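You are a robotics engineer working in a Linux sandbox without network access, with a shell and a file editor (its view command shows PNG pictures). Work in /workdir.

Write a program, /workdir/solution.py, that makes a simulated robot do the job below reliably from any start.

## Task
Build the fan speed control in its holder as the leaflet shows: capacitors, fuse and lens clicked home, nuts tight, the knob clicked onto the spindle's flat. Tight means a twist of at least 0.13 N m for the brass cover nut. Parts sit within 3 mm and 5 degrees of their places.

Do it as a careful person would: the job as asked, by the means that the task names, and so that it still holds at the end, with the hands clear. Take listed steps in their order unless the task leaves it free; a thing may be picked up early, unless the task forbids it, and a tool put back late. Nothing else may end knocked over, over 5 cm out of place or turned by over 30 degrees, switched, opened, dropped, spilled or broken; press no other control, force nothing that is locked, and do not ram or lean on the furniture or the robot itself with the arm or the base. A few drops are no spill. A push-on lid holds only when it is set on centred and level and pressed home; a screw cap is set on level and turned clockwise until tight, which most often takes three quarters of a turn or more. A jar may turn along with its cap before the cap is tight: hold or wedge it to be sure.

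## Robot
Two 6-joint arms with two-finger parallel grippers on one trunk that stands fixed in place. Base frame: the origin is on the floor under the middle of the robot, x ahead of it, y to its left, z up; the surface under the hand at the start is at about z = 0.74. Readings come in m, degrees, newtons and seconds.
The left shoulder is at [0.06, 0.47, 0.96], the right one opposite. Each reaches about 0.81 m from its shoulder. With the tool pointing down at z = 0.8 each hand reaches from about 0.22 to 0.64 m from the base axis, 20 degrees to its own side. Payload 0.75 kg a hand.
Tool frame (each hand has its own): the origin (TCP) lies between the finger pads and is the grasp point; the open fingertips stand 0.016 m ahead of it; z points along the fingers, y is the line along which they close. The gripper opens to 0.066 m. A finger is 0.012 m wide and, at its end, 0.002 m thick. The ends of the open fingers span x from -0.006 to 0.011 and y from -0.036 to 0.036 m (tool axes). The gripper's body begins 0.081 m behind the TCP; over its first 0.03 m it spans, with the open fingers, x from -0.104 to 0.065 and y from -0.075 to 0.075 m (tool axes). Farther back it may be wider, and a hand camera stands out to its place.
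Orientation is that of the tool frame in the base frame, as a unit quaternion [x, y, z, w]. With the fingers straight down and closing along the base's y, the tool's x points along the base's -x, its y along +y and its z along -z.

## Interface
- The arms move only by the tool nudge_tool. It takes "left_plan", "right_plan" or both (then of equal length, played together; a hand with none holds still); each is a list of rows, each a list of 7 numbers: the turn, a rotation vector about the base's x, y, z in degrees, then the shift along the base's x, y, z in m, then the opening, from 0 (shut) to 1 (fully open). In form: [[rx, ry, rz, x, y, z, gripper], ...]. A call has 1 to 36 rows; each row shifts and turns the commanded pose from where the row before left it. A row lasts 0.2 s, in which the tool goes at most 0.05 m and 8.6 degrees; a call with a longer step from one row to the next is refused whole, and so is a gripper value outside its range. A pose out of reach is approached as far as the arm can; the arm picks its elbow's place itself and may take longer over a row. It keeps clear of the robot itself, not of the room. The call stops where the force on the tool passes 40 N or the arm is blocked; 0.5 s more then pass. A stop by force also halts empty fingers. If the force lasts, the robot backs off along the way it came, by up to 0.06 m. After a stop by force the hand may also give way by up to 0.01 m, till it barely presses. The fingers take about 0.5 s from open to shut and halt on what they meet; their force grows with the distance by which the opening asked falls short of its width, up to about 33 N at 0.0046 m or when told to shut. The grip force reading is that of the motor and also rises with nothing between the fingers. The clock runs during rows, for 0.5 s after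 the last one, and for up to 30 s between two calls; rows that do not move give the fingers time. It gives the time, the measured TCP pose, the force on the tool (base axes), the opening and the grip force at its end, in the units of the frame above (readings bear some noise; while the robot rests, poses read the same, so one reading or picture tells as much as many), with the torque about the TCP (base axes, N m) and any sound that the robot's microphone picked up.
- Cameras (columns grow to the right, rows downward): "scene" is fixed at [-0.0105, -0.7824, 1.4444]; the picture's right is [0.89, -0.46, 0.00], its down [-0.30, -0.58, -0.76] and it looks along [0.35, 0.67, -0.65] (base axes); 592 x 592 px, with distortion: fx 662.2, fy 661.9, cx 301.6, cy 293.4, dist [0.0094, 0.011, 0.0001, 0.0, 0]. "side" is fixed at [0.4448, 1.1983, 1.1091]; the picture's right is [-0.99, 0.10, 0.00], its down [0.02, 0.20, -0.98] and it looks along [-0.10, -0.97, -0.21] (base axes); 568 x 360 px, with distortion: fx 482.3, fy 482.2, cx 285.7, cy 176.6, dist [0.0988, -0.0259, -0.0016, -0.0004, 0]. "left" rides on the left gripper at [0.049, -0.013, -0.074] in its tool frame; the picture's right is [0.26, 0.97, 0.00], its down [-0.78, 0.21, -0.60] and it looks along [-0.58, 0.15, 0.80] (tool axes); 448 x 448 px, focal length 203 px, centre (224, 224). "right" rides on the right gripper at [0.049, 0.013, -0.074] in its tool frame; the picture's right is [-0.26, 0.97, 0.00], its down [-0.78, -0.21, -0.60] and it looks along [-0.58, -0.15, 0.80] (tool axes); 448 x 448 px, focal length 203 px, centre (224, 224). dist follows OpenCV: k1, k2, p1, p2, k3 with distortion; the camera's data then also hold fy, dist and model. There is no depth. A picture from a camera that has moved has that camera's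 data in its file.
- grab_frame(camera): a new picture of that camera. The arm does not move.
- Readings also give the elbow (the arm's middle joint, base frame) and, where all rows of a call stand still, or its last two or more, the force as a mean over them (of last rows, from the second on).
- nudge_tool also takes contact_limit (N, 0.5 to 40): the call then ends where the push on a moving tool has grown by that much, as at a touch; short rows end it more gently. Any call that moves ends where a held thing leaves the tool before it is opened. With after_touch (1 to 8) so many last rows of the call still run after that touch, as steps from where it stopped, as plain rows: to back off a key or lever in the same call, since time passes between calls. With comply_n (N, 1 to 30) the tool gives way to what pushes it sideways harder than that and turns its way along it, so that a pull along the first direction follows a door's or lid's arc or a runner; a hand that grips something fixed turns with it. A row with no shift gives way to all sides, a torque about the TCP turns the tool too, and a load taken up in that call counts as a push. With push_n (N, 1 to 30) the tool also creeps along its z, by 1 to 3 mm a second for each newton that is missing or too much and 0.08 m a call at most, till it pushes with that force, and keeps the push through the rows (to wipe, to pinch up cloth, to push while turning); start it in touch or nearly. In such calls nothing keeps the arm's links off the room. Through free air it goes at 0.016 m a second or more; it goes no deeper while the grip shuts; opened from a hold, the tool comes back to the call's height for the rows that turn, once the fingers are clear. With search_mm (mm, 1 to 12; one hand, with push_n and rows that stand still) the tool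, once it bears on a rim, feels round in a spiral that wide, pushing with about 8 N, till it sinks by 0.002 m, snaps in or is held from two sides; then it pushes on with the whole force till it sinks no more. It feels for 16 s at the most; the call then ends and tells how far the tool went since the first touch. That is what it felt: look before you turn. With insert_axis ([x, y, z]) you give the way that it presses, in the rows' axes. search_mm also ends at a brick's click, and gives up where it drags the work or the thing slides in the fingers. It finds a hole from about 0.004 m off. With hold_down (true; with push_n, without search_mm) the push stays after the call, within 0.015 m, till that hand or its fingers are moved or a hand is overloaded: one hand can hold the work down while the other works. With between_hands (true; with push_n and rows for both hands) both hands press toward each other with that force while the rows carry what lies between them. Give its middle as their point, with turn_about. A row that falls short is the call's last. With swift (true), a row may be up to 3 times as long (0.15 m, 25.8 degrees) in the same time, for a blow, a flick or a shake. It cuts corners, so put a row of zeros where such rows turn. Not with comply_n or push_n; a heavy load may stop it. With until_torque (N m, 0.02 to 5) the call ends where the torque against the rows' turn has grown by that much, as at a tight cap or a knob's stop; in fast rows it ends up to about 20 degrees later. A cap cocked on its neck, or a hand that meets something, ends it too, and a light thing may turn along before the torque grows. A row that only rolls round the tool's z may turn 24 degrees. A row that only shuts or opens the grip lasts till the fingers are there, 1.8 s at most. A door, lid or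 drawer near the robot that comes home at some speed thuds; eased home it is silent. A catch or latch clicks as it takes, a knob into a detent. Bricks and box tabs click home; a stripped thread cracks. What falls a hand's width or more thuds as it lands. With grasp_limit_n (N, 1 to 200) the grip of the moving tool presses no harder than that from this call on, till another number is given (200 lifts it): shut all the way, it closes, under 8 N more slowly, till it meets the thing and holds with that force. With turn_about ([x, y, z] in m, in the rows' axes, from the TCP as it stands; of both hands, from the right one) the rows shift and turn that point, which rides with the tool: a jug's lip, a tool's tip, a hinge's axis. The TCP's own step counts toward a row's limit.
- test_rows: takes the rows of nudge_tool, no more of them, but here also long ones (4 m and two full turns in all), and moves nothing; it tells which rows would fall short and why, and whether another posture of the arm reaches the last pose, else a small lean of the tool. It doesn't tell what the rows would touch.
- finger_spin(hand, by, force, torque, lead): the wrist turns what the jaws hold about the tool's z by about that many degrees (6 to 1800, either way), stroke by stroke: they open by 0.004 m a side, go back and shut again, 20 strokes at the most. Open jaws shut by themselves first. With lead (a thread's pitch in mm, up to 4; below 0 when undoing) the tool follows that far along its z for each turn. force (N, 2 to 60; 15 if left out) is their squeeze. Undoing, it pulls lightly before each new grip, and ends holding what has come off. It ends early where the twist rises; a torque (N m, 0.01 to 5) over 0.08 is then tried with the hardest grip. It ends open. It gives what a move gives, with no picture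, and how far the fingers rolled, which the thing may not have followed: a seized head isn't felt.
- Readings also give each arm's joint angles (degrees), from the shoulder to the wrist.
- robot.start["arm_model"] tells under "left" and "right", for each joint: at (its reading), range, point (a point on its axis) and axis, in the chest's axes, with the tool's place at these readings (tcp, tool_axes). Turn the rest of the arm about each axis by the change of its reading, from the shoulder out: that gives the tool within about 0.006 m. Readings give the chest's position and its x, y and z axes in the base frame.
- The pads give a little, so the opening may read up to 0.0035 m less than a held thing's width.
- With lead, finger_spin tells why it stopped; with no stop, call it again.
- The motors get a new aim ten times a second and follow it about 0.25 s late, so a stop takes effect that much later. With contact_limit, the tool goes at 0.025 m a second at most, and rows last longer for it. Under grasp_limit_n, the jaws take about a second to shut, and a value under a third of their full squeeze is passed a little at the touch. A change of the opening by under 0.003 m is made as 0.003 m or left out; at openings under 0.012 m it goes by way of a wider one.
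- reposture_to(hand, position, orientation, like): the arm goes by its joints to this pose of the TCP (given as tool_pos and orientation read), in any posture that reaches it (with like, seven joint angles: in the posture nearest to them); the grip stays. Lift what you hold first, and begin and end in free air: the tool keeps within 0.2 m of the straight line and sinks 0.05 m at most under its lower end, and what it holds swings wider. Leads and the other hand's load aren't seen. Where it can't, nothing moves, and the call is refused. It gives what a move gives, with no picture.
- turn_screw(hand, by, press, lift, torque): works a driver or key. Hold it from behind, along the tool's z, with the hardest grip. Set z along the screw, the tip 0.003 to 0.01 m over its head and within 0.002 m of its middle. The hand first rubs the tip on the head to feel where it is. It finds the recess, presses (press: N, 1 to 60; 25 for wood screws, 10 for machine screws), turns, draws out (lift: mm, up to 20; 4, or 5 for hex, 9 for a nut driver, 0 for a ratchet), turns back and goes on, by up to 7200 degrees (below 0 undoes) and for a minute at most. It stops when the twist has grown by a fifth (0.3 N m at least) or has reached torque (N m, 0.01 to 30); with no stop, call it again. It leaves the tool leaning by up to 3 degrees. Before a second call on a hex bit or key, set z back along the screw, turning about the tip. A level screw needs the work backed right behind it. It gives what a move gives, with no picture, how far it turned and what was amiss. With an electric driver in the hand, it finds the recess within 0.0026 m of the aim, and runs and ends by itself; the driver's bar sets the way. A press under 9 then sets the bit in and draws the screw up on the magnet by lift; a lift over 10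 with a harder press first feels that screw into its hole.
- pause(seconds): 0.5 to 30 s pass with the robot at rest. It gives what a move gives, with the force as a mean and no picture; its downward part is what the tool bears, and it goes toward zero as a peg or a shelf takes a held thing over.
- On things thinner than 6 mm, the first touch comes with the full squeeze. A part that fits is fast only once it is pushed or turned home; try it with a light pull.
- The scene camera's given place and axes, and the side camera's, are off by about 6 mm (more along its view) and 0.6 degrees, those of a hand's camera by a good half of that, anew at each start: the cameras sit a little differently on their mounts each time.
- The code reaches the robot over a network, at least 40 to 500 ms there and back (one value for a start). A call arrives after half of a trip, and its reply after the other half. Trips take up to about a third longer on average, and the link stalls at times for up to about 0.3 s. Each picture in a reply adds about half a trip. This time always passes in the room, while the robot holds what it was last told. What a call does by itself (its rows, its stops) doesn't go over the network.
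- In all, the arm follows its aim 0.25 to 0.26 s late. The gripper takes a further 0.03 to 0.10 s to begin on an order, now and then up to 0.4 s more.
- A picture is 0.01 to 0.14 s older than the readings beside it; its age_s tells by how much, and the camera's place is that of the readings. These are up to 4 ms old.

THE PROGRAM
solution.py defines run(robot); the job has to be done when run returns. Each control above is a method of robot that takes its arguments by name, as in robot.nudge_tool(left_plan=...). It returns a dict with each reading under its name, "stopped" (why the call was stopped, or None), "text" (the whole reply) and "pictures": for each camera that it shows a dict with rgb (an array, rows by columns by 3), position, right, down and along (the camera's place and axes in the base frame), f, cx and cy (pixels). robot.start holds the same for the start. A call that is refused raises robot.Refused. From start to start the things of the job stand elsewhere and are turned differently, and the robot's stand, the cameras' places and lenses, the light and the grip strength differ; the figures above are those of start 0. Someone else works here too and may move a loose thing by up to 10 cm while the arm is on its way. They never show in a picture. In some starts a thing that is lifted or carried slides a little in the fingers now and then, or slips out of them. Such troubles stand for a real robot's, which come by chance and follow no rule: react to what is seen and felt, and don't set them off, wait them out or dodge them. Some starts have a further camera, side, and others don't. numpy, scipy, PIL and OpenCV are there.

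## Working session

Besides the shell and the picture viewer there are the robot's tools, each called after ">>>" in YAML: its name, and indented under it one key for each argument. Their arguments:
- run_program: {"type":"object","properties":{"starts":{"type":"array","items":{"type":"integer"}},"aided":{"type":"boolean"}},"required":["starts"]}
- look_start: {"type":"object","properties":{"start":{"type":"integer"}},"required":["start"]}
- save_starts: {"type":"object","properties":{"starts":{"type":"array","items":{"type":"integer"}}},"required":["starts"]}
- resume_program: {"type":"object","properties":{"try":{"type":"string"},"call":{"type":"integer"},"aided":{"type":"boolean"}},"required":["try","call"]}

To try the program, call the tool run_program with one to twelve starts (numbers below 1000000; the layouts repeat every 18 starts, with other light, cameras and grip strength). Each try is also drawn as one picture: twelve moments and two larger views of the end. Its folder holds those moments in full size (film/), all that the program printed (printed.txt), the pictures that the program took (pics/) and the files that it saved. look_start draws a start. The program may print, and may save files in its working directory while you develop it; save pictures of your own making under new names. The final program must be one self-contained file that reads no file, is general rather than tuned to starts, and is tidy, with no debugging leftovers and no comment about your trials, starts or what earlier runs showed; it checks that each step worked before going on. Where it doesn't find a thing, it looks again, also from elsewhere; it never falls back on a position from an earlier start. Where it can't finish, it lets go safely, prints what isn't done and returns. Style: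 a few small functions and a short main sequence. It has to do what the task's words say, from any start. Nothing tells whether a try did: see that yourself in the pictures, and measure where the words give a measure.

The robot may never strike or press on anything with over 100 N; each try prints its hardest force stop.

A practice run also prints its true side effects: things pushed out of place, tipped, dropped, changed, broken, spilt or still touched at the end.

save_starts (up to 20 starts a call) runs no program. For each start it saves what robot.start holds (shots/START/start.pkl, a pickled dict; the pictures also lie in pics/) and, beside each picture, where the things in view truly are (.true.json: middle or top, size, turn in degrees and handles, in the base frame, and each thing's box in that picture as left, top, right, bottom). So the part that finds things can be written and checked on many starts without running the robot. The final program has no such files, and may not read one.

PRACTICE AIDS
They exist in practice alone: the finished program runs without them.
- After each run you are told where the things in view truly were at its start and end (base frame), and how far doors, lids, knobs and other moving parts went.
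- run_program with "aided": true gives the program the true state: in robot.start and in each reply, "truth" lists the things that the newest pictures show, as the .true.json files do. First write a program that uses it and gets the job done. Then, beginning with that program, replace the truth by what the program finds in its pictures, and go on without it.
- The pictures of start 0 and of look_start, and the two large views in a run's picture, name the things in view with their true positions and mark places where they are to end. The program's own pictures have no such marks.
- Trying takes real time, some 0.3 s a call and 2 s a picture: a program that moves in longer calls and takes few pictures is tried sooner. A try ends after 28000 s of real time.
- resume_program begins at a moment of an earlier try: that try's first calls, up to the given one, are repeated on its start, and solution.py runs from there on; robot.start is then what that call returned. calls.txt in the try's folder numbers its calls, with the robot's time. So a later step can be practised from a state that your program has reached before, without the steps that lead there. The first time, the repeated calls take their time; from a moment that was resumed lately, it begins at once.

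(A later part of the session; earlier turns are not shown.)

```bash
cd /workdir && cat order && wc -l src/*.py dev.py && cat src/arm.py src/room.py
```

```text
geo kin solid vision models parts arm room setup plan find work
  234 src/arm.py
  236 src/find.py
   59 src/geo.py
   60 src/kin.py
   55 src/models.py
  137 src/parts.py
  118 src/plan.py
   99 src/room.py
  151 src/setup.py
  115 src/solid.py
  163 src/vision.py
  133 src/work.py
   89 dev.py
 1649 total


# ---------------------------------------------------------------- one arm: readings, calibration and moves

FULL_WIDTH = .0659
# Degrees by which a joint's command must lead it: against sag, and against friction in the way it moves.
SAG, SAG_PER_LOAD = np.array([0, -.14, 0, 0, .05, 0]), np.array([0, -.135, -.165, -.9, -.85, 0])
FRICTION, FRICTION_PER_LOAD = np.array([.26, .09, .05, .25, .2, .4]), np.array([0, .087, .12, 0, 0, 0])
USUAL_LAG = np.array([.3, .25, .35, .6, .5, .9])
COMPLIANCE = np.array([1.3, .22, .25, .6, .6, 4.])  # degrees for each N m
# Likely size of each calibration term: joint offsets, shoulder shift, camera shift and camera turn.
CALIBRATION_SPREAD = np.r_[1, 1, 1, 3.5, 3, 3, [8 * MM] * 3, [.6 * MM] * 3, [.004] * 3]


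class Setback(Exception):
    """A step did not work."""


class Arm:
    def __init__(self, robot, side):
        self.robot, self.side, self.sign = robot, side, 1 if side == 'left' else -1
        self.shoulder = np.add(robot.start['arm_model'][side]['point'][1], robot.start['chest position'])
        self.calibration, self.sightings = np.zeros(15), []
        self.opening, self.load, self.table_colour, self.heard = FULL_WIDTH, None, None, ''
        self.read(robot.start)
        self.aim, self.ways = self.q, np.ones(6)
        self.mount = inverse(self.reported) @ camera_pose(robot.start['pictures'][side])

    def read(self, reply):
        """Take in a reply; the joint angles are sharpened by the finer readings of the tool's pose."""
        get = lambda name: np.array(reply[f'{self.side}_{name}'], float)
        self.reported = pose(Rotation.from_quat(get('orientation')).as_matrix(), get('tool_pos'))
        q = get('joint angles')[[0, 1, 3, 4, 5, 6]] * [-self.sign, 1, 1, -self.sign, 1, -self.sign]
        weight = np.repeat([1 / (.06 * MM), 1 / .0008], 3)
        slope = np.radians(jacobian(self.shoulder, q)) * weight[:, None]
        miss = step_between(chain(self.shoulder, q)[6], self.reported) * weight
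        self.q = q + np.linalg.solve(slope.T @ slope + np.eye(6) / .04 ** 2, slope.T @ miss)
        self.width, self.force, self.torque = float(get('gripper_width')), get('force'), get('torque')
        self.heard += reply.get('heard', '')
        self.trouble = reply['stopped'] or next((key for key in reply if 'out of reach' in key or 'leant on' in key), None)

    def frames(self, q, calibration=None):
        terms = self.calibration if calibration is None else calibration
        return chain(self.shoulder + terms[6:9], q + terms[:6])

    @property
    def tool(self):
        return self.frames(self.q)[6]

    def camera(self, q, calibration=None):
        terms = self.calibration if calibration is None else calibration
        return self.frames(q, terms)[6] @ nudged(self.mount, terms[9:])

    def joints(self, T):
        return joints_for(self.shoulder + self.calibration[6:9], T) - self.calibration[:6]

    @property
    def load_swings(self):
        """Whether the load is large enough to turn in the fingers by its own weight."""
        return self.load is not None and self.load[0].radii.max() > .06

    def levelled(self, path):
        """The path with the load kept as level as the joints allow."""
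        tools = self.frames(path)[6]
        ups = (tools @ self.load[1])[:, :3, 2]
        ramp = np.linspace(0, 8, len(path))[:, None]
        upright = Rotation.from_rotvec(np.cross(ups, Z) * np.minimum(ramp, ramp[::-1]).clip(0, 1)).as_matrix()
        return self.joints(pose(upright @ tools[:, :3, :3], tools[:, :3, 3])).clip(JOINT_LOW, JOINT_HIGH)

    def recalibrate(self, base, base_spread):
        """Fit the calibration to all sightings of the base; gives the base's pose, corrected within its spread."""
        q, seen, trust = (np.array(part) for part in zip(*self.sightings))
        roots = np.swapaxes(np.linalg.cholesky(trust), 1, 2)
        placed = lambda scaled: base @ shift(np.r_[scaled[15:17], 0] * base_spread) @ turn(Z, scaled[17] * base_spread * 300)

        def misses(scaled):
            steps = step_between(placed(scaled), self.camera(q, scaled[:15] * CALIBRATION_SPREAD) @ seen)
            errors = (roots @ steps[..., None])[..., 0]
            return np.r_[(errors / (1 + (errors ** 2).sum(1, keepdims=True) / 25) ** .25).ravel(), scaled]

        best = least_squares(misses, np.r_[self.calibration / CALIBRATION_SPREAD, 0, 0, 0]).x
        self.calibration = best[:15] * CALIBRATION_SPREAD
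        return placed(best)

    def look(self):
        picture = self.robot.grab_frame(camera=self.side)['pictures'][self.side]
        view = View(picture, self.camera(self.q), fingers_at(self.tool, self.width, FINGER_MASKS), self.table_colour)
        self.table_colour = view.table_colour
        return view

    def lead(self, q, ways):
        """How far the command must lead the joints at q while they move in the given ways."""
        load = gravity_load(self.shoulder, q)
        return SAG + SAG_PER_LOAD * load + ways * (FRICTION + FRICTION_PER_LOAD * np.abs(load))

    def command(self, aims, **options):
        """Send the joint commands as rows of tool steps."""
        aims = cut_into_rows(self.shoulder, self.aim, cut_into_rows(self.shoulder, self.aim, aims))
        for first in range(0, len(aims), 36):
            batch = np.array([self.aim, *aims[first:first + 36]])
            poses = chain(self.shoulder, batch)[6]
            steps = step_between(poses[:-1], poses[1:])
            rows = np.c_[np.degrees(steps[:, 3:]), steps[:, :3], np.full(len(steps), self.opening / FULL_WIDTH)]
            self.read(self.robot.nudge_tool(**{f'{self.side}_plan': rows.tolist()}, **options))
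            self.aim = batch[-1]
            if self.trouble:
                self.aim = self.q
                raise Setback(f'the {self.side} arm met with trouble: {self.trouble}')

    def follow(self, path, speed=1.):
        """Pass through the joint angles of the path, slowing toward its end. The robot's own idea of the commanded
        pose drifts under load, so an unusual lag at the end is put down to that."""
        points = np.array([self.q, *path])
        lengths = np.r_[0, np.cumsum(row_lengths(self.shoulder, points))] / speed
        count = int(lengths[-1] * 1.3 + 2)
        shares = np.sin(np.linspace(0, np.pi / 2, count + 1)[1:] * .8) / np.sin(np.pi * .4)
        rows = np.array([np.interp(shares * lengths[-1], lengths + np.arange(len(points)) * 1e-9, joint)
                         for joint in points.T]).T
        rows[-1], ways, turning_point = points[-1], [], self.q
        for q in rows:
            moved = np.abs(q - turning_point) > .04
            self.ways = np.where(moved, np.sign(q - turning_point), self.ways)
            turning_point = np.where(moved, q, turning_point)
            ways.append(self.ways)
        aims = rows + self.lead(rows, np.array(ways))
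        self.command([*aims, aims[-1]])
        lag = rows[-1] - self.q
        self.aim = self.aim - lag + lag.clip(-USUAL_LAG, USUAL_LAG)

    def line_to(self, T):
        """Joint angles along the straight way from here to the tool pose T."""
        start, step = self.tool, step_between(self.tool, T)
        count = int(max(np.linalg.norm(step[:3]) / (8 * MM), np.linalg.norm(step[3:]) / .08)) + 1
        return self.joints(np.array([nudged(start, step * (k + 1) / count) for k in range(count)]))

    def glide(self, T, speed=.3):
        self.follow(self.line_to(T), speed)

    def slope(self, point):
        """Shift of a point of the tool, and its turn, for each radian of each joint."""
        slope = jacobian(self.shoulder, self.q + self.calibration[:6])
        slope[:3] -= cross_matrix(self.tool[:3, :3] @ point) @ slope[3:]
        return slope

    def grip(self, width, **options):
        self.opening = np.clip(width, 0, FULL_WIDTH)
        self.command([self.aim] * 3, **options)


class Stroke:
    """A short way straight down to a tool pose. Gone again it ends much alike, despite the joints' friction,
    so the aim can be corrected by what a point of the tool missed."""

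    LENGTH = 11 * MM

    def __init__(self, arm, T, point):
        self.arm, self.point, self.end = arm, point, shift(3.5 * MM * Z) @ T
        self.q, self.depth = arm.joints(self.end), None
        line = self.offsets([-self.LENGTH])[0]
        self.out = np.copysign(np.maximum(np.abs(line), [0, 0, 0, .7, .7, 0]), line)
        self.out[np.abs(self.out) < .25] = 0
        arm.follow([*arm.line_to(shift(self.LENGTH * Z) @ self.end)[:-1], self.q + self.out], .3)

    def offsets(self, depths):
        return self.arm.joints(shift(-np.outer(depths, Z)) @ self.end) - self.arm.joints(self.end)

    def aims(self, offsets, way):
        self.arm.ways = np.where(self.out, way * np.sign(self.out), self.arm.ways)
        return self.q + offsets + self.arm.lead(self.q, self.arm.ways)

    def go(self, depth=0., force=0.):
        """Draw back, unless already there, and come in; then on by the depth, and press with the force."""
        rows = []
        if self.depth is not None:
            rows += list(self.aims(self.offsets(np.arange(self.depth, 0, -3 * MM)), 1)) if self.depth else []
            rows += list(self.aims(np.outer([.3, .7, 1, 1], self.out), 1))
        rows += list(self.aims(np.outer([.75, .52, .33, .18, .07, 0], self.out), -1))
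        self.depth = 0.
        self.press(depth, force, rows)

    def press(self, depth, force, rows=()):
        """From where the last stroke ended go on to this depth, and bring the downward force to this one."""
        push = -COMPLIANCE * force * self.arm.slope(self.point)[2]
        if rows:
            rows = [*rows, *self.aims(self.offsets(np.linspace(0, depth, int(depth / MM) + 2)[1:]), -1)]
            rows += list(rows[-1] + np.outer([.3, .6, 1], push)) if force else []
        else:
            rows = list(np.linspace(self.arm.aim, self.aims(self.offsets([depth]), -1)[0] + push, 6)[1:])
        self.depth = depth
        self.arm.command(rows + rows[-1:] * 2)

    def miss(self, T):
        return step_between(self.arm.tool @ shift(self.point), T @ shift(self.point))

    def correct(self, step):
        """Move the aim by this step; joints that take no part in the stroke move only if they must."""
        weight = np.repeat([1 / (.15 * MM), 1 / .01], 3)
        slope, cost = np.radians(self.arm.slope(self.point)) * weight[:, None], np.where(self.out, .3, 4.)
        for _ in range(2):
            move = np.linalg.solve(slope.T @ slope + np.diag(cost ** 2), slope.T @ (step * weight))
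            stuck = (self.out == 0) & (np.abs(move) < .2)
            cost[stuck] = 1e3
        self.arm.ways = np.where((self.out == 0) & ~stuck, np.sign(move), self.arm.ways)
        self.q = self.q + move

    def reach(self, T, within, tries=5):
        """Repeat the stroke till the point ends within so many mm of where the pose T has it."""
        for k in range(tries):
            self.go()
            miss = self.miss(T)
            report('stroke', mmdeg(miss))
            near = np.linalg.norm(miss[:3] / within) < MM and np.linalg.norm(miss[3:]) < .025
            self.correct(miss * (.4 if near else .7 if k else .95))
            if near:
                break


def row_lengths(shoulder, points):
    """How many rows at full speed each step between the joint angles takes."""
    poses = chain(shoulder, points)[6]
    steps = step_between(poses[:-1], poses[1:])
    return np.max([np.linalg.norm(steps[:, :3], axis=1) / .04, np.linalg.norm(steps[:, 3:], axis=1) / .13,
                   np.abs(np.diff(points, axis=0)).max(1) / 9], axis=0)


def cut_into_rows(shoulder, start, aims):
    points = np.array([start, *aims])
    counts = (row_lengths(shoulder, points) / 1.05).astype(int) + 1
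    return np.concatenate([np.linspace(a, b, n + 1)[1:] for a, b, n in zip(points, points[1:], counts)])


def camera_pose(picture):
    left, _, right = np.linalg.svd(np.transpose([picture[axis] for axis in ('right', 'down', 'along')]))
    return pose(left @ right, picture['position'])


# ---------------------------------------------------------------- what stands where, and ways round it

TABLE_Z, BASE_Z, TRAY_Z = .74, .7595, .752
FINGER_SKINS = [np.r_[Shape(finger.solids[:1]).skin(3.5), Shape(finger.solids[1:]).skin(8)] for finger in FINGERS]
BODY_SKIN = HAND_BODY.skin(13)
UNEXPLORED = Shape([block((0, 1000), (-1000, 1000), (0, 75), TABLE, 500)])
WALL = Shape([block((121, 300), (-900, 900), (0, 900), BACKDROP, 500)])


class Room:
    def __init__(self, robot):
        self.arms = [Arm(robot, 'right'), Arm(robot, 'left')]
        self.things, self.inland = {'stand': (STAND, np.eye(4))}, None
        self.fitted, self.failed_grasps = set(), {part.name: [] for part in PARTS}

    def pose_of(self, name):
        return self.things[name][1]

    @contextmanager
    def careful(self):
        """Keep well above the table while it isn't known what stands on it."""
        self.things['unexplored'] = (UNEXPLORED, shift(TABLE_Z * Z))
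        try:
            yield
        finally:
            del self.things['unexplored']

    def prepare(self, views, *left_out):
        """Tell the views which things they should show, except those left out."""
        for view in views:
            things = [thing for name, thing in self.things.items() if name not in left_out + ('unexplored',)]
            view.expect(things, BACKDROP if 'table' in self.things else TABLE)
        return views

    def clearance(self, arm, q, width, load=None, ignore=(), far=.025):
        """Least distance, up to far, from the hand, its forearm and its load to all else, for each set of joints."""
        frames = arm.frames(np.atleast_2d(q))
        skins = [skin + side * width / 2 * Y for skin, side in zip(FINGER_SKINS, (-1, 1))] + [BODY_SKIN]
        local = np.concatenate(skins + ([apply(load[1], load[0].skin_points)] if load else []))
        forearm = apply(frames[2], np.outer([.15, .2, .25, .3], Z))
        points = np.concatenate([apply(frames[6], local), forearm], 1).reshape(-1, 3)
        slack = np.tile(np.r_[np.interp(-local[:, 2], [.02, .08], [0, 3 * MM]), [.035] * 4], len(forearm))
        distance, floor = np.minimum(points[:, 2] - TABLE_Z - slack, far), points[:, 2] - slack - far
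        for name, (shape, T) in self.things.items():
            if name not in ignore and name != 'table':
                corners = apply(T, shape.corners)
                near = np.flatnonzero(floor < corners[:, 2].max())
                for k, (low, high) in enumerate(zip(corners.min(0)[:2], corners.max(0))):
                    near = near[np.abs(points[near, k] - (low + high) / 2) < (high - low) / 2 + slack[near] + far]
                gaps = shape.distance(apply(inverse(T), points[near]), slack[near] + far) - slack[near]
                distance[near] = np.minimum(distance[near], gaps)
        return distance.reshape(len(forearm), -1).min(1)

    def route(self, arm, goal, ignore=()):
        """Joint angles that lead to the goal clear of everything, or None."""
        check = lambda q: self.clearance(arm, q, arm.opening if arm.load is None else arm.width, arm.load, ignore)
        ends = np.array([arm.q, goal])
        if not ((JOINT_LOW - 3 < goal) & (goal < JOINT_HIGH + [3, .5, 3, 3, 3, 3])).all():
            return None
        end_room, end_points = check(ends), arm.frames(ends)[6][:, :3, 3]
        lifts = sorted(product((0, 7, 15, 28, 45), repeat=2), key=sum)
        for lift, tuck in [(lift, tuck) for tuck in (0, .5, 1) for lift in lifts]:
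            vias = ends - np.outer(lift, np.eye(6)[1])
            vias[:, 1:3] += tuck * ([-15, 115] - vias[:, 1:3])
            corners = np.array([ends[0], *vias, ends[1]])
            path = np.concatenate([np.linspace(a, b, int(n * 4) + 2)[1:] for a, b, n in
                                   zip(corners, corners[1:], row_lengths(arm.shoulder, corners))])
            if arm.load_swings:
                path = arm.levelled(path)
                if np.abs(np.diff(path, axis=0)).max() > 15:
                    continue
            away = np.linalg.norm(arm.frames(path)[6][:, None, :3, 3] - end_points, axis=2)
            needed = np.minimum((end_room - 2 * MM + .2 * away).min(1), 14 * MM)
            if (check(path[::4]) >= needed[::4]).all() and (check(path) >= needed).all():
                return path
        return None

    def travel(self, arm, goal, ignore=()):
        path = self.route(arm, goal, ignore)
        if path is None:
            raise Setback(f'no free way for the {arm.side} arm')
        arm.follow(path, 1. if arm.load is None else .45 if arm.load_swings else .7)

    def park(self, arm):
        self.travel(arm, arm.joints(hand_pose([.26, .42 * arm.sign, 1.02], -15 * arm.sign)))

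    def take_turn(self, arm):
        """Clear the other arm out of the way."""
        other = self.arms[arm is self.arms[0]]
        if other.tool[1, 3] * other.sign < .38 or other.tool[2, 3] < .98:
            self.park(other)


def strain(q):
    """How near joint angles come to their limits; infinite beyond them."""
    margin = np.minimum(q - JOINT_LOW, JOINT_HIGH - q)
    return np.where(margin.min(-1) > 0, np.exp(-margin.clip(0) / 10).sum(-1), np.inf)
```

```bash
cd /workdir && cat src/work.py src/parts.py
```

```text
# ---------------------------------------------------------------- picking up and putting down

def see_load(room, arm, part, fresh=False):
    """Check how the part sits in the fingers; what is known of that is only given up for a much better match."""
    view, = room.prepare([arm.look()], part.name)
    tool = arm.tool
    held, pinch = tool @ arm.load[1], apply(tool, FINGERTIP)
    across = unit(np.cross(tool[:3, 1], pinch - view.camera[:3, 3]))
    frame = pose(np.c_[across, tool[:3, 1], np.cross(across, tool[:3, 1])])

    def fit(lean, freedom, reaches):
        T = shift(pinch) @ turn(tool[:3, 1], lean) @ shift(-pinch) @ held
        lever = np.block([[np.eye(3), -cross_matrix(pinch - T[:3, 3])], [np.zeros((3, 3)), np.eye(3)]])
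        return refine([view], part.shape, T, lever.T @ spread(*freedom, frame) @ lever, reaches)

    kept = fit(0, (.01, .01), (1.5,))
    shifted = fit(0, ((2, .3, .01), (.5, .01, .5)), (12, 8, 5, 3, 2, 1.5))
    turned = max((fit(lean, ((1, .3, .02), (.5, 8, .5)), (9, 6, 4, 2, 1.5)) for lean in (0, 14, -14, 30, -30)),
                 key=lambda fit: fit.share)
    fits = (kept, shifted, turned)
    choice = np.argmax([fit.share - doubt for fit, doubt in zip(fits, (0, 0 if fresh else .1, .17))])
    report('load', part.name, choice, np.array([f.share for f in fits]), mmdeg(step_between(arm.load[1], inverse(tool) @ fits[choice].pose)), views=[view], part=part, T=fits[choice].pose, held=held)
    if fits[choice].share < .25:
        raise Setback(f'the {part.name} does not show in the fingers')
    arm.load = (part.shape, inverse(tool) @ fits[choice].pose)
    return view


def pick(room, part, carry):
    arm, before = carry.arm, room.pose_of(part.name)
    room.take_turn(arm)
    arm.opening = max(carry.opening, .045)
    room.travel(arm, arm.joints(carry.pick @ shift(-BACK_OFF * Z)))
    views = room.prepare([arm.look()], part.name)
    fit = refine(views, part.shape, before, spread((1.5, 1.5, .3), (.1, .1, 2)), (7, 5, 3, 2, 1.5))
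    report('approach', part.name, fit.share, mmdeg(step_between(before, fit.pose)), views=views, part=part, T=fit.pose)
    if fit.share < .3:
        raise Setback(f'the {part.name} has moved')
    tool, arm.opening = fit.pose @ inverse(before) @ carry.pick, carry.opening
    Stroke(arm, tool, -tool[:3, 2], FINGERTIP).reach(tool, 1.1)
    arm.grip(0)
    report('gripped', arm.width * 1e3, carry.width * 1e3)
    if abs(arm.width - carry.width + MM) > 3.5 * MM:
        arm.grip(carry.opening)
        back_off(arm)
        raise Setback(f'the fingers missed the {part.name}')
    off = step_between(shift(FINGERTIP), inverse(arm.tool) @ tool @ shift(FINGERTIP)) * [1, 0, 1, 0, 1, 0]
    arm.load = (part.shape, nudged(shift(FINGERTIP), off) @ inverse(carry.grasp @ shift(FINGERTIP)))
    del room.things[part.name]
    arm.glide(shift(LIFT * Z) @ arm.tool, .2)
    see_load(room, arm, part, fresh=True)


def back_off(arm):
    arm.glide(arm.tool @ shift(-BACK_OFF * Z), .25)


def let_go(room, arm, part):
    room.things[part.name] = (part.shape, arm.tool @ arm.load[1])
    arm.load = None
    arm.grip(arm.width + 6.5 * MM)
    back_off(arm)


def put(room, arm, part, target):
    """Set the part down on the table."""
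    room.travel(arm, arm.joints(shift(25 * MM * Z) @ target @ inverse(arm.load[1])))
    see_load(room, arm, part)
    tool = shift(3 * MM * Z) @ target @ inverse(arm.load[1])
    stroke = Stroke(arm, tool, Z, apply(arm.load[1], part.shape.middle))
    stroke.reach(tool, 2, 2)
    stroke.go(3.5 * MM)
    report('put', mmdeg(step_between(target, arm.tool @ arm.load[1])))
    let_go(room, arm, part)


# ---------------------------------------------------------------- fitting

HOVER = 2.5 * MM
FEELERS = [np.zeros(3)] * 2 + [radius * MM * turn(Z, angle)[:3, 0] for radius, angle in
                               zip(np.linspace(.7, 2.4, 18), np.arange(18) * 137.5)]


def see_assembly(room, view):
    """The base's pose as this picture has it, judged by the cover once that is on."""
    name, shape = ('cover', room.things['cover'][0]) if 'cover' in room.fitted else ('base', BASE)
    others = [thing for key, thing in room.things.items() if key != name]
    view.expect(others + [(shape, tool @ T) for tool, (shape, T) in [(arm.tool, arm.load) for arm in room.arms if arm.load]]
                + [(HOLDER, room.pose_of('base'))])
    fit = refine([view], shape, room.pose_of(name), spread((1.2, 1.2, .2), (.05, .05, .4)), (6, 4, 3, 2, 1.5))
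    report('assembly', fit.share, mmdeg(step_between(room.pose_of(name), fit.pose)), views=[view], shape=name, T=fit.pose)
    return fit.pose if fit.share > .3 else room.pose_of(name)


def height_over(arm, home):
    return (arm.tool @ arm.load[1])[2, 3] - home[2, 3]


def hover(room, arm, part, place):
    """Bring the part just over its place. Gives the stroke that does so, and the place as now seen."""
    above = lambda home: shift((part.entry + HOVER) * Z) @ home @ inverse(arm.load[1])
    room.travel(arm, arm.joints(shift(2 * Stroke.LENGTH * Z) @ above(room.pose_of('base') @ place)))
    home = see_assembly(room, see_load(room, arm, part)) @ place
    stroke = Stroke(arm, above(home), Z, arm.load[1][:3, 3])
    stroke.reach(above(home), (1, 1, 1.5), 2)
    home = see_assembly(room, see_load(room, arm, part)) @ place
    stroke.correct(stroke.miss(above(home)) * .6)
    stroke.reach(above(home), (.6, .6, 1.2))
    return stroke, home


# ---------------------------------------------------------------- turning the nuts

def sweep_for(room, part):
    """The arm, and its tool poses in a row, that turn the nut clockwise as far as may be in one go."""
    headings, best = np.arange(360, -360, -5), (0,)
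    centre = apply(room.pose_of(part.name), 18 * MM * Z)
    for arm, tilt, flip in product(room.arms, (0, 15, 25, 35, 45, 55), (0, 180)):
        tools = hand_pose(centre, headings, tilt, flip) @ shift(4 * MM * Z - FINGERTIP)
        q = arm.joints(tools)
        good = (strain(q) < .9) & np.r_[True, np.abs(np.diff(q, axis=0)).max(1) < 12]
        good[good] = room.clearance(arm, q[good], NUT_OPENING, ignore=[part.name], far=5 * MM) > 3 * MM if good.any() else False
        for run in np.split(np.arange(len(q)), np.flatnonzero(~good)):
            run = run[1:][max(0, len(run) - 31) // 2:][:30]
            best = max(best, (len(run) - tilt / 8, arm, tools[run]), key=lambda option: option[0])
    if len(best) == 1:
        raise Setback(f'no hand can turn the {part.name}')
    return best[1:]


NUT_OPENING = 28 * MM


# ---------------------------------------------------------------- the parts, their places and ways to hold them

FINGERTIP = np.array([3.4, 0, 15.5]) * MM
UP, FLAT, DOWN = turn(X, [0, 90, 180])


def pinches(centre, axes, width, depths, cost=0., fitting=True):
    """Grasps that close along the axes round the centre, from all sides: (tool pose, width, cost, good for fitting)."""
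    rows = []
    for axis, pitch, flip, depth in product(axes, np.arange(0, 360, 7.5), (0, 180), depths):
        across = np.cross(axis, Z) if abs(axis[2]) < .5 else X
        frame = pose(np.c_[across, axis, np.cross(across, axis)], np.multiply(centre, MM))
        tool = frame @ turn(Y, pitch) @ turn(Z, flip) @ shift(depth * MM * Z - FINGERTIP)
        rows.append((tool, width * MM, cost + .1 * (depths[-1] - depth), fitting))
    return rows


def level_axes(angles):
    return [turn(Z, angle)[:3, 0] for angle in angles]


class Part:
    """place: its pose on the base. twins: how many turns about z look alike. entry: mm above its place at which it
    first meets the rest. slack: mm above its place at which it may be let go. clicks: whether it must click home.
    stops: how many of its ways to rest it may be put down in. lines: thin features that tell how it is turned."""

    def __init__(self, name, solids, place, twins, rests, grasps, entry, slack=2.5, clicks=False, stops=1, lines=()):
        self.name, self.shape, self.place, self.clicks = name, Shape(solids), place, clicks
        self.entry, self.slack = entry * MM, slack * MM
        self.twins, self.rests, self.all_grasps = turn(Z, np.arange(twins) * 360 / twins), rests, grasps
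        self.paint, self.stops, self.lines = solids[0].paint, rests[:stops], np.array(lines) * MM
        self.pointed = len(lines) == 1
        self.look_alikes = turn(Z, np.arange(0, 360, 15)) if self.pointed else self.twins

    @cached_property
    def grasps(self):
        """Tool poses, widths, costs and fitness for fitting of the grasps in which only the pads touch the part."""
        tools, widths, costs, fitting = (np.array(column) for column in zip(*self.all_grasps))
        points = apply(inverse(tools), np.r_[self.shape.skin_points, self.shape.corners])
        gaps = []
        for finger, side in zip(FINGERS, (-1, 1)):
            opened = side * (widths[:, None, None] / 2 + 3 * MM) * Y
            gaps += [finger.distance(points - opened, 3 * MM).min(1),
                     self.shape.distance(apply(tools, finger.corners + opened), 3 * MM).min(1)]
        gap = np.min(gaps, 0) / MM
        free = (HAND_BODY.distance(points).min(1) > 4 * MM) & (gap > 1.5)
        return tools[free], widths[free], (costs + 1.2 * (2.8 - gap).clip(0))[free], fitting[free]

    def resting(self, rest, position):
        """Its pose when it rests in this way with its middle above the position."""
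        centred = rest @ shift(-self.shape.middle)
        return shift(position - apply(centred, self.shape.corners)[:, 2].min() * Z) @ centred


def at(x, y, z, yaw=0):
    return shift(np.array([x, y, z]) * MM) @ turn(Z, yaw)


def plug_body(paint, width, depth, height, span):
    return [block((-width / 2, width / 2), (-depth / 2, depth / 2), (0, height), paint)] + [
        lathe([(.95, 0), (.95, -5), (.5, -6)], STEEL, (x, 0), 8) for x in (-span / 2, span / 2)]


def pin_lines(span):
    return [((x, 0, -1.8), (x, 0, -5.2)) for x in (-span / 2, span / 2)]


def capacitor(colour, paint, width, depth, height, span, x):
    low, high, depths = (0, 0, 7.5), (0, 0, height - 6), (0, 2)
    grasps = pinches(low, [X], width, depths) + pinches(high, [X], width, depths, .7)
    grasps += pinches(low, [Y], depth, (0, 2, 4.5), -.3) + pinches(high, [Y], depth, (0, 2, 4.5))
    grasps += pinches((0, 0, height / 2), [Z], height, depths, .7, False)
    return Part(f'{colour} capacitor', plug_body(paint, width, depth, height, span), at(x, 42, 7, 90), 2,
                [FLAT, turn(Y, 90), DOWN], grasps, 6, clicks=True, stops=2, lines=pin_lines(span))


def fuse():
    solids = plug_body(WHITE, 33.7, 12.4, 8.8, 22) + [block((-12.8, 12.8), (-3.8, 3.8), (8.8, 20.9), WHITE)]
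    grasps = pinches((0, 0, 5), [X], 33.7, (0, 2)) + pinches((0, 0, 15.5), [X], 25.6, (0, 2), .8)
    grasps += pinches((0, 0, 15.5), [Y], 7.6, (0, 2, 4)) + pinches((0, 0, 10), [Z], 20.9, (0, 2), .7, False)
    return Part('fuse', solids, at(0, 71, 7), 2, [FLAT, turn(Y, 90), DOWN], grasps, 6, clicks=True, lines=pin_lines(22))


def disc():
    top = (8.3, 8.43)
    solids = [rod(28.1, (0, 8.4), WHITE, sides=40), rod(6.5, top, BARE), rod(2.4, top, BARE, (-19, 0), 12)]
    solids += [rod(3.64, (8.3, 8.7), BRASS, 19 * axis[:2], 16) for axis in level_axes(range(-80, 81, 40))]
    return Part('contact disc', solids, at(0, -38, 0), 1, [UP], pinches((0, 0, 5), level_axes(range(0, 180, 10)), 56.2, (0, 2)), 10)


def spindle():
    solids = [rod(7.9, (8.7, 15.9), BLACK), rod(2.9, (0, 8.7), STEEL, sides=16), rod(2.9, (15.9, 58.5), STEEL, sides=16),
              block((7.4, 22.5), (-3.1, 3.1), (10, 11), BRASS)]
    axes = level_axes(range(0, 180, 15))
    return Part('spindle', solids, at(0, -38, 1.3), 1, [UP] + [turn(X, 96) @ turn(Z, roll) for roll in range(-10, 200, 35)],
                pinches((0, 0, 28), axes, 5.8, (2, 7)), 8.7)


def spring():
    return Part('spring', [rod(6.2, (0, 15.6), STEEL)], at(0, -38, 17.2), 24, [UP, FLAT],
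                pinches((0, 0, 8.5), [X], 12.6, (2, 4.5)) + pinches((0, 0, 7.8), [Z], 15.6, (2, 4.5), .5, False), 42.6, 20)


def cover():
    solids = [block((-55, 55), (-85, 85), (0, 37.8), CREAM, 3), rod(26.8, (37.8, 45.8), CREAM, (0, -38), 40),
              rod(3.3, (45.7, 45.83), BARE, (0, -38), 16),
              lathe([(4.1, 37.8), (4.1, 44.3), (2.8, 46.3)], CREAM, (16, 52), 16)]
    solids += [rod(2.8, (37.7, 37.83), BARE, (x, 8), 16) for x in (-44, 44)]
    grasps = sum((pinches((0, -38, height), level_axes([90 + off]), 53.6, [1], abs(off) / 30 + (height - 41) / 4)
                  for off in range(-30, 31, 10) for height in (41.5, 42.5, 43.5, 44.5)), [])
    return Part('cover', solids, at(0, 0, 0), 1, [UP], grasps, 24)


def nut(name, x):
    solids = [lathe([(8, 11.6), (8.8, 12.6), (8.8, 23), (8, 24)], BRASS), rod(5.45, (0, 11.6), BRASS),
              rod(2.8, (-.03, .1), BARE, sides=12)]
    grasps = pinches((0, 0, 18), [X], 17.6, (2, 4.5, 7)) + pinches((0, 0, 12), [Z], 24, (2, 4.5), .5, False)
    return Part(name, solids, at(x, 8, 37.8), 24, [FLAT, DOWN, UP], grasps, 12.7, 7)


def lens():
    solids = [lathe([(7.9, 0), (7.9, 10.1), (5.1, 13.7)], RED), rod(4, (-.03, .1), BARE, sides=12)]
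    return Part('lens', solids, at(16, 52, 37.8), 24, [UP, FLAT, DOWN],
                pinches((0, 0, 6.5), [X], 15.8, (0, 2, 4.5)), 8.5, clicks=True)


def knob():
    solids = [lathe([(15.7, 0), (15.7, 15), (13.7, 17.7)], BLACK, sides=32), block((3, 13.7), (-1.3, 1.3), (17.6, 17.9), WHITE)]
    grasps = pinches((0, 0, 8), level_axes(range(0, 180, 10)), 31.4, (2, 5))
    return Part('knob', solids, at(0, -38, 47), 1, [UP], grasps, 13, clicks=True, lines=[((4.5, 0, 17.9), (12, 0, 17.9))])


PARTS = [capacitor('blue', BLUE, 33.6, 13.5, 23.7, 24, 28.5), capacitor('yellow', YELLOW, 29.8, 11.4, 20.9, 20, 0),
         capacitor('red', RED, 25.7, 10.4, 17.7, 16, -28.5), fuse(), disc(), spindle(), spring(), cover(),
         nut('near nut', -44), nut('far nut', 44), lens(), knob()]
```

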